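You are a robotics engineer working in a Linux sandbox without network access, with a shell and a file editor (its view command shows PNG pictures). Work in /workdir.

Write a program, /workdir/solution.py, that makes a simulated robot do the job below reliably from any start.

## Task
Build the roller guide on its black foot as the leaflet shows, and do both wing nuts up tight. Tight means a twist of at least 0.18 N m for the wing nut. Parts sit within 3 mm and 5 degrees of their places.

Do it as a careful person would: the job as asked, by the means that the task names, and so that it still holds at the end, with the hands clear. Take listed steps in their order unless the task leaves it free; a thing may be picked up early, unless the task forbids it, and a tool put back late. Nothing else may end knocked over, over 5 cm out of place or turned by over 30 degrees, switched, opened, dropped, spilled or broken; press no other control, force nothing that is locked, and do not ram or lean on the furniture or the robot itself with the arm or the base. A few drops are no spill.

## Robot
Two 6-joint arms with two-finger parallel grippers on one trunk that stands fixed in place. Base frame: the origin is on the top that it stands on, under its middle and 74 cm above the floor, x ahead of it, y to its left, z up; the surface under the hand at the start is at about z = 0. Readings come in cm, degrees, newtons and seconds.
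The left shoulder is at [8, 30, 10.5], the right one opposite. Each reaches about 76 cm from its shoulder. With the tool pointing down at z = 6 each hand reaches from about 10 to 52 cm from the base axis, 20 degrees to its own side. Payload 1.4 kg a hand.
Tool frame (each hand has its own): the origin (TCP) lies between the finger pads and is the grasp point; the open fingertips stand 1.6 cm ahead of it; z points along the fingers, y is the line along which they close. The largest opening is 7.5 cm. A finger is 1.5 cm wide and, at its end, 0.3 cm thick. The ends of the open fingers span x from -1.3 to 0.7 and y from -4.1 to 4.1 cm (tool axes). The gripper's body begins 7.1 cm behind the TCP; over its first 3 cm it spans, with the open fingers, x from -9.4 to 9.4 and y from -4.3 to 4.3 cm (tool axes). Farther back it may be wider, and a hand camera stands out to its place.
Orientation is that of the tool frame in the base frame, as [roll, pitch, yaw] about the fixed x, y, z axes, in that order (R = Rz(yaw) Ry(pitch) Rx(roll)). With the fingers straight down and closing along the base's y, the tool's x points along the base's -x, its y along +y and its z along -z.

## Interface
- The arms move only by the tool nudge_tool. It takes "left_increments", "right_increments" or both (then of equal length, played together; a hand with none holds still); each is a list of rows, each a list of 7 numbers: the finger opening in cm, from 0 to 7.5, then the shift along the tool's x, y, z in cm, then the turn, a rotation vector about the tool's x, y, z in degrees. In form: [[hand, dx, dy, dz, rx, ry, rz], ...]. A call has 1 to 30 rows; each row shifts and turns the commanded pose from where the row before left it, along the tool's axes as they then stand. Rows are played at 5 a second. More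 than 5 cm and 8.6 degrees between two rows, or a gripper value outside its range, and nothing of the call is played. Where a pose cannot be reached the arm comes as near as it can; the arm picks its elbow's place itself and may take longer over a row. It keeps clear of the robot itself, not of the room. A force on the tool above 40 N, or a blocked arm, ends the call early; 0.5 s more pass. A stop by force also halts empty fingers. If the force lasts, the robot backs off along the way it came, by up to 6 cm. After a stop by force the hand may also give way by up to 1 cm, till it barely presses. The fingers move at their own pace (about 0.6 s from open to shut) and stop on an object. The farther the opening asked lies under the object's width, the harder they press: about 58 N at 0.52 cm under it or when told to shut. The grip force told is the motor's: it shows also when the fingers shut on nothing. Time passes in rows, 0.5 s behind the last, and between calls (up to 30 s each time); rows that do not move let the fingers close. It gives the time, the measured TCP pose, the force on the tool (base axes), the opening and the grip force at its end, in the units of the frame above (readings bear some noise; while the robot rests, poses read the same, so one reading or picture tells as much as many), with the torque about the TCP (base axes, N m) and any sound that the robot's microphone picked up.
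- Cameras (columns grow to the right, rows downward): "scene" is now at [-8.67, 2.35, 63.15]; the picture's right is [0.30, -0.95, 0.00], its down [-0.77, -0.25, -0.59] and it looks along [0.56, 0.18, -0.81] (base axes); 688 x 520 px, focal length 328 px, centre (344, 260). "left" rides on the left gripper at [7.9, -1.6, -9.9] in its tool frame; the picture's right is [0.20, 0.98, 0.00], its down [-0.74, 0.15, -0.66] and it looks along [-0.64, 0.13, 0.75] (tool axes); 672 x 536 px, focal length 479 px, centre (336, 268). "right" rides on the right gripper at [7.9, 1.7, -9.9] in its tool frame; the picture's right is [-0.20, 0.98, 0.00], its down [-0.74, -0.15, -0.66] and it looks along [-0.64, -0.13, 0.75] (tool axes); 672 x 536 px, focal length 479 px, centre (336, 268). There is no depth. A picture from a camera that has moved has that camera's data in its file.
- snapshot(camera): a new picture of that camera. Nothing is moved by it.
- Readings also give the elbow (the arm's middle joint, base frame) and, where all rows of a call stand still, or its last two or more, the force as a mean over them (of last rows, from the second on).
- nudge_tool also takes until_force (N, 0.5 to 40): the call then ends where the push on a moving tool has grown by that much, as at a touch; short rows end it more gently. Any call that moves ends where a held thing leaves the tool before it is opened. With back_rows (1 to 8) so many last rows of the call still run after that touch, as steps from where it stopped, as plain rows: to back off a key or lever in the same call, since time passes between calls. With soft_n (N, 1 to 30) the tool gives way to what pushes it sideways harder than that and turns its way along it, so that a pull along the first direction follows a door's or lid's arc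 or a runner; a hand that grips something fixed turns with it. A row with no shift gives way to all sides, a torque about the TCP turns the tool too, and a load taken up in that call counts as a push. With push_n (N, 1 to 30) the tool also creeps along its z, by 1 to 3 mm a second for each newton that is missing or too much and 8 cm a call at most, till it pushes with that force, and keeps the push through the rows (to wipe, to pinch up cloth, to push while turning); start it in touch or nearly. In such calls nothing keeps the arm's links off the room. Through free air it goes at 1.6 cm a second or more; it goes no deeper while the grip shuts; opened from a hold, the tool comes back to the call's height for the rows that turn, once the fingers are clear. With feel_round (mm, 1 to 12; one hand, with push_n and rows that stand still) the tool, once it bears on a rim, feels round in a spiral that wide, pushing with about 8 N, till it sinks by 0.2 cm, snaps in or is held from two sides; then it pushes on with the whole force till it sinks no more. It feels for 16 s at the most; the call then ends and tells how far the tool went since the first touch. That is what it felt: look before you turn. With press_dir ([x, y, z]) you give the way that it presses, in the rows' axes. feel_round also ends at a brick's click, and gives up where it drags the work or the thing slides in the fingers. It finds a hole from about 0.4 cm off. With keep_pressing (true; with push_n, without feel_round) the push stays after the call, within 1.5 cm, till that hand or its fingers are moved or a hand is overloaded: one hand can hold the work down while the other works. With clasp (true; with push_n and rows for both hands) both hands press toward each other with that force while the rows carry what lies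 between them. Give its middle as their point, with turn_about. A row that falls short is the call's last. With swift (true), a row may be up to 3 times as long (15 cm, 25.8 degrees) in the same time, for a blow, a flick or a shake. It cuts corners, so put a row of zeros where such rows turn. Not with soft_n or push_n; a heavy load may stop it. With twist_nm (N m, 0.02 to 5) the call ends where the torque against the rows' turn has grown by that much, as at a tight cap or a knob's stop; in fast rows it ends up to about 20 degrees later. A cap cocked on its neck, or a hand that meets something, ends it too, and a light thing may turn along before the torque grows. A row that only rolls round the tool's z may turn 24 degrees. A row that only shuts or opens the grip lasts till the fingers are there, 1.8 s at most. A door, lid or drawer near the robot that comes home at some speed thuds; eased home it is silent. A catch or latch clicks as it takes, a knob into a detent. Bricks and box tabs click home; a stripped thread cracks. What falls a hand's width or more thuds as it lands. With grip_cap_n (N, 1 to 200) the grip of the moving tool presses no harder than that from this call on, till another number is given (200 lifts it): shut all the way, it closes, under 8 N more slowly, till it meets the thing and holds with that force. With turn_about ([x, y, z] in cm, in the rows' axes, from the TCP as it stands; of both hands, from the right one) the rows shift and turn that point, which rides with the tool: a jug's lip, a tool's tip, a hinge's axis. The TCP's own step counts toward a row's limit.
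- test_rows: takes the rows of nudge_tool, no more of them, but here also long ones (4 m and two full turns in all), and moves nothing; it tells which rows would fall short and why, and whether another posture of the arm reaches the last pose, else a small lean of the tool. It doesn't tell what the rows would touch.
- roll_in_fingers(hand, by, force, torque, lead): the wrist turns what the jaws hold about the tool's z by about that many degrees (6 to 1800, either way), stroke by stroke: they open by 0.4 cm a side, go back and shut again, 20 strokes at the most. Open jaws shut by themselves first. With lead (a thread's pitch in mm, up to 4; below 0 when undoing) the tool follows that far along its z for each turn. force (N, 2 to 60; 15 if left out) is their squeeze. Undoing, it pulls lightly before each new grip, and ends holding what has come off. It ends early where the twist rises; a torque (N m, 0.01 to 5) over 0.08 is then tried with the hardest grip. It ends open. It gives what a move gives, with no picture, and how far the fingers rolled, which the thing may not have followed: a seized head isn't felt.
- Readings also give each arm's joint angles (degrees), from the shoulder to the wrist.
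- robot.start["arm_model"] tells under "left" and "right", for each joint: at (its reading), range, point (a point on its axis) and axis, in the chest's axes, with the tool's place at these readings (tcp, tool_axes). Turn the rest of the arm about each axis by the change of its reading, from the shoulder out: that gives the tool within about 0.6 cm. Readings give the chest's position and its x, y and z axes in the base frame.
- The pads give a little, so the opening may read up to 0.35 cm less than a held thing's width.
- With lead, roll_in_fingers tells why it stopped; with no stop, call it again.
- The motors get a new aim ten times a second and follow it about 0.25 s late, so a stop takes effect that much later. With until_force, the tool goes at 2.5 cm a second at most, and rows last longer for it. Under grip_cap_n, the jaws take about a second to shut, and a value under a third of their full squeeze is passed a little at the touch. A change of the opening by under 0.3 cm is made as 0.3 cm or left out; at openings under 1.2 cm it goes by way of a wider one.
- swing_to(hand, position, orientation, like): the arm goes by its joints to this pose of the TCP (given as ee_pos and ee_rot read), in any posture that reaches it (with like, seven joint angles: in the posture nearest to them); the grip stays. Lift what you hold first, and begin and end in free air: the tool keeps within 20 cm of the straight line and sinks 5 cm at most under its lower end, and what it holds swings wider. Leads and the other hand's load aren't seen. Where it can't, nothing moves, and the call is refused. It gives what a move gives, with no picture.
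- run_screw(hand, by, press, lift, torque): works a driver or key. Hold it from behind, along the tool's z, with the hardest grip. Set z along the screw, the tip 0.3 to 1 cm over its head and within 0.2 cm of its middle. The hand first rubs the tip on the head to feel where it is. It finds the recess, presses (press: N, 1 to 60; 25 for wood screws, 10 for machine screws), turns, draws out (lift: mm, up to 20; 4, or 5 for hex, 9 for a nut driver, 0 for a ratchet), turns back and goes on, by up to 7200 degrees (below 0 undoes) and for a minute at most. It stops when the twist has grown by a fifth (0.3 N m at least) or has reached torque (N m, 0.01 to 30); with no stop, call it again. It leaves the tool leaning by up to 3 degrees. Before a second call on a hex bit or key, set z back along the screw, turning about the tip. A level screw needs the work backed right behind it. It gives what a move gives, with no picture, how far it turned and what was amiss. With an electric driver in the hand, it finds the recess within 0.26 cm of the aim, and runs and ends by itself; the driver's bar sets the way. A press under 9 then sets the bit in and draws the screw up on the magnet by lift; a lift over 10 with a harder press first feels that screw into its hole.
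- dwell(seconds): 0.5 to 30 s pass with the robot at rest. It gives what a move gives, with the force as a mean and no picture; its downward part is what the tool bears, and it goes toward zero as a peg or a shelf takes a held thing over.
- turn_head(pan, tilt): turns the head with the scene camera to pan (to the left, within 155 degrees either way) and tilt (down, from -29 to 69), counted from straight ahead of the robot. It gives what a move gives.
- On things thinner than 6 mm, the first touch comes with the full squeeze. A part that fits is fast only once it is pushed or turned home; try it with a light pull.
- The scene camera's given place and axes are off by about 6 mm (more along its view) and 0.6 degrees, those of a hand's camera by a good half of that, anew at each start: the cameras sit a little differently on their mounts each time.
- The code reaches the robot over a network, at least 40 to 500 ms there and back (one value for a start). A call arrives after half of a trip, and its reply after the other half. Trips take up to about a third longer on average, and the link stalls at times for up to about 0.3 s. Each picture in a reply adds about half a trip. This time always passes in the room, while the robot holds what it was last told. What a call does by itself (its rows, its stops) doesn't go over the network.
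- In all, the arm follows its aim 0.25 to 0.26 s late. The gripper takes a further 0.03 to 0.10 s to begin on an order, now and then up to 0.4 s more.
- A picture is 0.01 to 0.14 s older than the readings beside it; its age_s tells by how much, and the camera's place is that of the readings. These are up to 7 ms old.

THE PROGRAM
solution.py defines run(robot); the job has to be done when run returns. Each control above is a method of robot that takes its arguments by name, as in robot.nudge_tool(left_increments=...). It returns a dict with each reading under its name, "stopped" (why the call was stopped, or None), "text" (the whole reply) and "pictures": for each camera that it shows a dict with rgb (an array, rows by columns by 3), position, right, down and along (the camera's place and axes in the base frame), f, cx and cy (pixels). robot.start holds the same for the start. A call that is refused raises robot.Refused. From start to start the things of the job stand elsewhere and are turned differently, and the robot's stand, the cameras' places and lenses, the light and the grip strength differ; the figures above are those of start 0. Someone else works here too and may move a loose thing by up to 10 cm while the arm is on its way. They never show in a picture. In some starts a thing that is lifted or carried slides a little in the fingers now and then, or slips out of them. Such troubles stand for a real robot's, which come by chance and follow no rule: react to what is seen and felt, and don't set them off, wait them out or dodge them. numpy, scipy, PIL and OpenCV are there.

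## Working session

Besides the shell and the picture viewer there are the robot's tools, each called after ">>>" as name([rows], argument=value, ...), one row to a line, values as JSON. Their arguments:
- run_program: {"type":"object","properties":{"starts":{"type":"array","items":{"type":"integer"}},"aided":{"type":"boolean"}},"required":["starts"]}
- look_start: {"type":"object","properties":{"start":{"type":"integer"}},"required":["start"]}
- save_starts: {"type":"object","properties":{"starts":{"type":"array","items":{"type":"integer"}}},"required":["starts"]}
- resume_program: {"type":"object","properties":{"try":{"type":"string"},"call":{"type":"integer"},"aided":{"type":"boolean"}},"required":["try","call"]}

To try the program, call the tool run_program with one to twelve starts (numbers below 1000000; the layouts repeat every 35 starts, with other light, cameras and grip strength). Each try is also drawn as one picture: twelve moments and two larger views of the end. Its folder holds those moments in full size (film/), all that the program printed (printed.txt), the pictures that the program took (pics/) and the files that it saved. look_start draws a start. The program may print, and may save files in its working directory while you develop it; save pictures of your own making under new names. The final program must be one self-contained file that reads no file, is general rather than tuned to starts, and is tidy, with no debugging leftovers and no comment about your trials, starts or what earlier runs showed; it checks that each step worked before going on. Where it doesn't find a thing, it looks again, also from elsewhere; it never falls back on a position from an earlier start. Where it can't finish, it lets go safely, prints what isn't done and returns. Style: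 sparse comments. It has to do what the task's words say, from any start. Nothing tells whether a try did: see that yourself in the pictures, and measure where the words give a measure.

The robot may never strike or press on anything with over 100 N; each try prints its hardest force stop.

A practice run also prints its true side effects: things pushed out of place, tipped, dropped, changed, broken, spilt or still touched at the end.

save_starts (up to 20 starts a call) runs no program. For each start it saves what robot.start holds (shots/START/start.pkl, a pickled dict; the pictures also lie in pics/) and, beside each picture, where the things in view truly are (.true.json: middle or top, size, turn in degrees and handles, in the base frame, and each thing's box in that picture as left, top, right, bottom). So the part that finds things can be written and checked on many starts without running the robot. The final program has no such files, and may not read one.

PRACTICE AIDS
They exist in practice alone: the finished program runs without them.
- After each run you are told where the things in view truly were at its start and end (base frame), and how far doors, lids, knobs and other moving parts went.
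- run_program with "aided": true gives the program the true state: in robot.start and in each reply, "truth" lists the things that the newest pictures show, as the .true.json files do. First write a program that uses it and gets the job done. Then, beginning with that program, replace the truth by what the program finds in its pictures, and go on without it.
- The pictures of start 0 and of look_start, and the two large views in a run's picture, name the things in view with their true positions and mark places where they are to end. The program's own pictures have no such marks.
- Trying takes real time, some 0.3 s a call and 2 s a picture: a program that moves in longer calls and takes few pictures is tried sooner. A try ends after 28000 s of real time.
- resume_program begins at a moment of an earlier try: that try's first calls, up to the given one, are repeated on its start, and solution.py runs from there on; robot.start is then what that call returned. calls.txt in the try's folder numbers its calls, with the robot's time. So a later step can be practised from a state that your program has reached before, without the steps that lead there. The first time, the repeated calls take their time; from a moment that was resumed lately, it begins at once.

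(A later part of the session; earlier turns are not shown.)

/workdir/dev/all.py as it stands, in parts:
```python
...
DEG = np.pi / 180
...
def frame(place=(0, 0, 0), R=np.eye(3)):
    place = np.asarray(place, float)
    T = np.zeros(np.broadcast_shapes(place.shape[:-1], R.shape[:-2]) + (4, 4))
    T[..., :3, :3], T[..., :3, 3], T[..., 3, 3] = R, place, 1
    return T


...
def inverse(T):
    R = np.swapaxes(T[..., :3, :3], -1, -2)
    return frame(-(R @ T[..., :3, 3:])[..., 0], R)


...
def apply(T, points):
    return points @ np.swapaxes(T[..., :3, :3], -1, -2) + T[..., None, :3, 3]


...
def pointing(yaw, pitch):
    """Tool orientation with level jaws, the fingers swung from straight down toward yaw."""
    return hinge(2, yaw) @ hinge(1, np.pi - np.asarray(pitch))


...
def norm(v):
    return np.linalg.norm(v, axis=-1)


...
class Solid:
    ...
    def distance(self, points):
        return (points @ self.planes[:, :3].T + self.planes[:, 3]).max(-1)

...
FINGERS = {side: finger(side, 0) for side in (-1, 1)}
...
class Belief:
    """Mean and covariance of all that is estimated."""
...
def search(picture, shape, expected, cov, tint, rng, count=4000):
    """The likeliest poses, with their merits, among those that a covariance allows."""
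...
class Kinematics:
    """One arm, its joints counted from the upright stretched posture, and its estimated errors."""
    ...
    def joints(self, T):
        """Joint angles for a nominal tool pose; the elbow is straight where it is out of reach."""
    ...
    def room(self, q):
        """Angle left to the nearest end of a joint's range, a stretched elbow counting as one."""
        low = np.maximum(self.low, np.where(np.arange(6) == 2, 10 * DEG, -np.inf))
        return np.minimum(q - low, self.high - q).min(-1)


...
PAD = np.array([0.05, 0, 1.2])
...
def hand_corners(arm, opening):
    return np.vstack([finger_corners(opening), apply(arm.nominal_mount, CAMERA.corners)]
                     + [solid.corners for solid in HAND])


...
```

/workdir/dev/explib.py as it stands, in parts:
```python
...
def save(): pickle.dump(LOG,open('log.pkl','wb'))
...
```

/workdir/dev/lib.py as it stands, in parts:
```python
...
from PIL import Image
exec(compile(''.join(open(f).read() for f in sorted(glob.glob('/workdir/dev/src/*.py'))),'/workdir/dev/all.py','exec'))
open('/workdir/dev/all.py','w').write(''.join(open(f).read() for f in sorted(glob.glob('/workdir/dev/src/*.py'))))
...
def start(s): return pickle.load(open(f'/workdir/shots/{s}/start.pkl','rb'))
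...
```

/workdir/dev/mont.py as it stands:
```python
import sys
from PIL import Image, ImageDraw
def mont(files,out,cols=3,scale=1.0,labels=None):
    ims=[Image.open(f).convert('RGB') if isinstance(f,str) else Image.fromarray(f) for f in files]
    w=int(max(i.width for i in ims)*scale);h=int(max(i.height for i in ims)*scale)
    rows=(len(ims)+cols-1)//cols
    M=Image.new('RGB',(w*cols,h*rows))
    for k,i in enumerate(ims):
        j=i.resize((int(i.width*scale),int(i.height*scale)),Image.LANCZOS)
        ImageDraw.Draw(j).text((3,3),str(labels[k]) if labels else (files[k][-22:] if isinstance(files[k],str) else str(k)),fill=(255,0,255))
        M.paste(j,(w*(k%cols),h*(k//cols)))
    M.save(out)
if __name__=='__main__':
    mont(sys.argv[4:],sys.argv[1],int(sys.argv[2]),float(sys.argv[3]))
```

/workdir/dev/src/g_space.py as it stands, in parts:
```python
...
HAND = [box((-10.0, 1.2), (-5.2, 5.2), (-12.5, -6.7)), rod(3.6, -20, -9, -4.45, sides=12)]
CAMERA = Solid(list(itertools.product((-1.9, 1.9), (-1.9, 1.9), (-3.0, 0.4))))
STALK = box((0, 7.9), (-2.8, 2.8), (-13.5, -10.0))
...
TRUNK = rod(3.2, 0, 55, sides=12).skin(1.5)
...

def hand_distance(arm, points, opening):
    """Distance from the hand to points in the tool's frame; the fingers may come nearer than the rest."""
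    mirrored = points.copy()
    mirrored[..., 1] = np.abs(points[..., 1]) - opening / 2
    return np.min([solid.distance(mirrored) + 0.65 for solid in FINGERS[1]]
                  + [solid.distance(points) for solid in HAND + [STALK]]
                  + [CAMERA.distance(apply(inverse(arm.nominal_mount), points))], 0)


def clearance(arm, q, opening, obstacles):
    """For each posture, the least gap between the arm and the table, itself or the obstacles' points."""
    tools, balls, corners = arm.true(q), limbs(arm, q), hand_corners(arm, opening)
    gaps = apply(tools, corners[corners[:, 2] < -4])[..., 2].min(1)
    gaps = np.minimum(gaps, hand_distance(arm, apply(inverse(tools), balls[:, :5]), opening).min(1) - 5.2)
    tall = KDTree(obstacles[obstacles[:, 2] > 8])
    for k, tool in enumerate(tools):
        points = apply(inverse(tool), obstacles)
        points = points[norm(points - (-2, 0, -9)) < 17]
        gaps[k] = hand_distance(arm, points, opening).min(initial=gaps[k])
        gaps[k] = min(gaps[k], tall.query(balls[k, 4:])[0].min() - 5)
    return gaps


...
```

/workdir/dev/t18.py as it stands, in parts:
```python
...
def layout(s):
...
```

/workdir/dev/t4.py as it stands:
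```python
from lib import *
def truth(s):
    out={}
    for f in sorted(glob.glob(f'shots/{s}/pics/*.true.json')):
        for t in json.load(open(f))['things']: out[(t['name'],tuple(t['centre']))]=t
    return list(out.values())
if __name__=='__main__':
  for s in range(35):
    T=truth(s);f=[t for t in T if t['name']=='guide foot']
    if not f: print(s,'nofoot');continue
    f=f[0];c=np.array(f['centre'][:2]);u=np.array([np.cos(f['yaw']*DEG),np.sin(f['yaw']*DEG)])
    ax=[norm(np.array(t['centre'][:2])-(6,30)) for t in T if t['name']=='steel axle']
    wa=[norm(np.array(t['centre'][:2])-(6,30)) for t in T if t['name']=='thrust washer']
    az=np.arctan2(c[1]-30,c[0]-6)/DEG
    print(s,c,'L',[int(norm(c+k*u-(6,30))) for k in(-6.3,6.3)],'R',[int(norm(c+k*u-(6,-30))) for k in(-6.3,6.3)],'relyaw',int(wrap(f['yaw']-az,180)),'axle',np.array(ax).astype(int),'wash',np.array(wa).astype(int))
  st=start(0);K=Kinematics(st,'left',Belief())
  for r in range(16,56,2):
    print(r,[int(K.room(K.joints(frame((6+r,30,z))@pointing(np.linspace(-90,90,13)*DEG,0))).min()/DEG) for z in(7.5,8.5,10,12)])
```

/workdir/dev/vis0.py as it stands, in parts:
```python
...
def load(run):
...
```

```bash
cd /workdir
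python - <<'E'
def sub(f,a,b):
    s=open('dev/src/'+f).read();assert s.count(a)>=1,(f,a);open('dev/src/'+f,'w').write(s.replace(a,b,1))
s=open('dev/src/g_space.py').read();i=s.index('def hand_distance');j=s.index('def clearance')
s=s[:i]+'''def hand_distance(arm, points, opening, camera_bonus=0.0):
    """Distance from the hand to points in the tool's frame; the fingers may come nearer than the rest."""
    mirrored = points.copy()
    mirrored[..., 1] = np.abs(points[..., 1]) - opening / 2
    camera = np.minimum(CAMERA.distance(apply(inverse(arm.nominal_mount), points)), STALK.distance(points))
    return np.min([solid.distance(mirrored) + 0.65 for solid in FINGERS[1]]
                  + [solid.distance(points) for solid in HAND] + [camera + camera_bonus], 0)


'''+s[j:]
open('dev/src/g_space.py','w').write(s)
sub('g_space.py','balls[:, :5]), opening).min(1) - 5.2','balls[:, :5]), opening, 2.6).min(1) - 5.2')
E
cat > dev/t20.py <<'E'
from lib import *
import re
D=pickle.load(open(glob.glob('runs/*/out.pkl')[0],'rb'));a=Kinematics(start(29),'left',Belief());out=[];ok=[]
for Q,w,t in D:
    m=re.search(r'short: row (\d+)',t);n=int(m[1])-5 if m else len(Q)
    if n<1:continue
    c=clearance(a,Q,w,TRUNK+0);ok.append(c[n-1])
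    if n<len(Q):out.append(c[n])
print(np.sort(out)[::-1][:25].round(1),np.percentile(out,[10,50,90]),len(out))
E
python dev/t20.py; timeout 500 python dev/t18.py 0 3 10 11 14 17 18 21 28 31 32
```

```text
[2.4 2.2 1.9 0.9 0.9 0.9 0.9 0.9 0.8 0.7 0.6 0.6 0.5 0.4 0.4 0.4 0.4 0.3 0.3 0.3 0.2 0.2 0.2 0.2 0.1] [-2.625 -1.03   0.183] 203
0 4s axle?(75,34) bush:l6/50 strokel strokel nut?(46,1)
3 5s strokel stroke! nut:l3/0
10 6s rail?(23,-32) strokel strokelr nut:r5/0
11 5s roller:r5/45 strokel stroke! nut?(28,-29)
14 6s strokel nut:l3/0 strokel nut?(14,-15)
17 4s stroke! stroke!
18 4s strokel strokel nut?(36,-14)
21 6s bush?(40,28) rail:l4/0 strokel nut?(43,-5)
28 3s axle:l3/50 rail?(37,-19)
31 5s roller:l3/35 stroke! nut:r4/0
32 3s bush?(74,34) rail:l3/10 strokel nut?(12,-11) strokel nut:l4/0
```

```bash
cd /workdir; cat > dev/t21.py <<'E'
from t18 import *
a=Kinematics(start(32),'left',Belief());print(a.links.round(2))
for h in(1.3,1.8,2.3,4.1,4.9,5.3):
    out=[]
    for p in (35,40,45,50,55,60,65,70):
        r=np.arange(55,80,.1);T=frame(np.c_[6+r,0*r+30,0*r+h])@pointing(0,p*DEG)@frame(-PAD);q=a.joints(T);ok=a.room(q)>2.5*DEG
        out.append('%d:%.1f/%.1f'%(p,r[ok].max() if ok.any() else 0,apply(T[0],hand_corners(a,3))[98:,2].min()))
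    print(h,*out)
for s in(0,28,32,33):print(s,[(k,norm(P[:2,3]-(6,30)).round(1)) for k,P in layout(s) if norm(P[:2,3]-(6,30))>58 and P[1,3]>10])
E
python dev/t21.py
```

```text
[[ 6.   30.    6.43]
 [ 2.    0.    4.09]
 [ 0.    0.   26.4 ]
 [ 0.    0.   25.22]
 [ 0.    0.    7.4 ]
 [ 0.    0.    0.  ]
 [ 4.4   0.   16.63]]
1.3 35:62.2/10.2 40:64.4/9.7 45:66.6/9.1 50:68.7/8.5 55:70.6/7.9 60:72.4/7.2 65:74.0/6.4 70:75.3/5.6
1.8 35:62.0/10.7 40:64.3/10.2 45:66.5/9.6 50:68.6/9.0 55:70.5/8.4 60:72.3/7.7 65:73.9/6.9 70:75.3/6.1
2.3 35:61.9/11.2 40:64.1/10.7 45:66.4/10.1 50:68.5/9.5 55:70.4/8.9 60:72.2/8.2 65:73.8/7.4 70:75.2/6.6
4.1 35:61.3/13.0 40:63.6/12.5 45:65.9/11.9 50:68.0/11.3 55:70.0/10.7 60:71.9/10.0 65:73.6/9.2 70:75.1/8.4
4.9 35:61.0/13.8 40:63.3/13.3 45:65.6/12.7 50:67.8/12.1 55:69.8/11.5 60:71.7/10.8 65:73.4/10.0 70:74.9/9.2
5.3 35:60.8/14.2 40:63.2/13.7 45:65.5/13.1 50:67.7/12.5 55:69.7/11.9 60:71.6/11.2 65:73.4/10.4 70:74.9/9.6
0 [('axle', np.float64(69.6)), ('axle', np.float64(66.0)), ('axle', np.float64(62.6)), ('bush', np.float64(58.7)), ('stand', np.float64(66.0))]
28 [('axle', np.float64(64.8)), ('axle', np.float64(61.7)), ('bush', np.float64(59.9)), ('axle', np.float64(58.9)), ('stand', np.float64(61.7))]
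32 [('bush', np.float64(68.5))]
33 [('axle', np.float64(64.2)), ('axle', np.float64(63.0)), ('axle', np.float64(62.1)), ('stand', np.float64(63.0))]
```

>>> save_starts(starts=[35,67])

```text
shots/35: start.pkl, pics/000_scene.true.json, pics/000_right.true.json, pics/000_left.true.json
shots/67: start.pkl, pics/000_scene.true.json, pics/000_right.true.json, pics/000_left.true.json
```

```bash
cd /workdir; cat > dev/t21.py <<'E'
from t18 import *
a=Kinematics(start(32),'left',Belief())
for s in(0,35,32,67):print(s,[(k[:3],*P[:2,3].round(1).tolist()) for k,P in layout(s) if k in('axle','bush','foot')])
for p in (35,40,45,50,55,60,65):
    T=pointing(0,p*DEG)@frame(-PAD);print(p,apply(T@a.nominal_mount,CAMERA.corners)[:,2].min().round(2),apply(T,STALK.corners)[:,2].min().round(2),apply(T@a.nominal_mount,np.zeros((1,3)))[0].round(1))
print(a.nominal_mount.round(2))
E
python dev/t21.py; python - <<'E'
from PIL import Image
import glob
f=sorted(glob.glob('/workdir/runs/018_start10/pics/*scene.png'))
a=Image.open(f[1]).crop((0,40,260,260)).resize((780,660),Image.LANCZOS);b=Image.open('/workdir/shots/32/pics/000_scene.png').crop((220,60,480,280)).resize((780,660),Image.LANCZOS)
c=Image.new('RGB',(1560,660));c.paste(a,(0,0));c.paste(b,(780,0));c.save('/workdir/v/a.png')
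E
```

```text
0 [('foo', 40.3, 23.3), ('axl', 75.5, 34.0), ('axl', 72.0, 31.2), ('bus', 31.3, 27.6), ('axl', 68.6, 28.3), ('bus', 64.5, 34.4)]
35 [('foo', 40.3, 23.3), ('axl', 72.0, 31.2), ('bus', 31.3, 27.6), ('axl', 68.6, 28.3), ('bus', 64.5, 34.4)]
32 [('foo', 36.9, 30.7), ('bus', 61.3, 16.5), ('bus', 74.4, 34.4), ('bus', 48.7, 23.0)]
67 [('foo', 36.9, 30.7), ('axl', 72.2, 26.2), ('bus', 61.3, 16.5), ('axl', 68.3, 23.8), ('bus', 74.4, 34.4), ('bus', 48.7, 23.0)]
35 2.57 4.67 [-12.7  -1.6   4.7]
40 1.41 3.53 [-13.1  -1.6   3.6]
45 0.25 2.37 [-13.4  -1.6   2.4]
50 -0.95 1.19 [-13.5  -1.6   1.3]
55 -2.4 -0.01 [-13.6  -1.6   0.1]
60 -3.83 -1.2 [-13.5  -1.6  -1.1]
65 -5.23 -2.38 [-13.4  -1.6  -2.3]
[[ 0.21 -0.74 -0.64  7.77]
 [ 0.98  0.15  0.14 -1.64]
 [ 0.   -0.66  0.75 -9.97]
 [ 0.    0.    0.    1.  ]]
```

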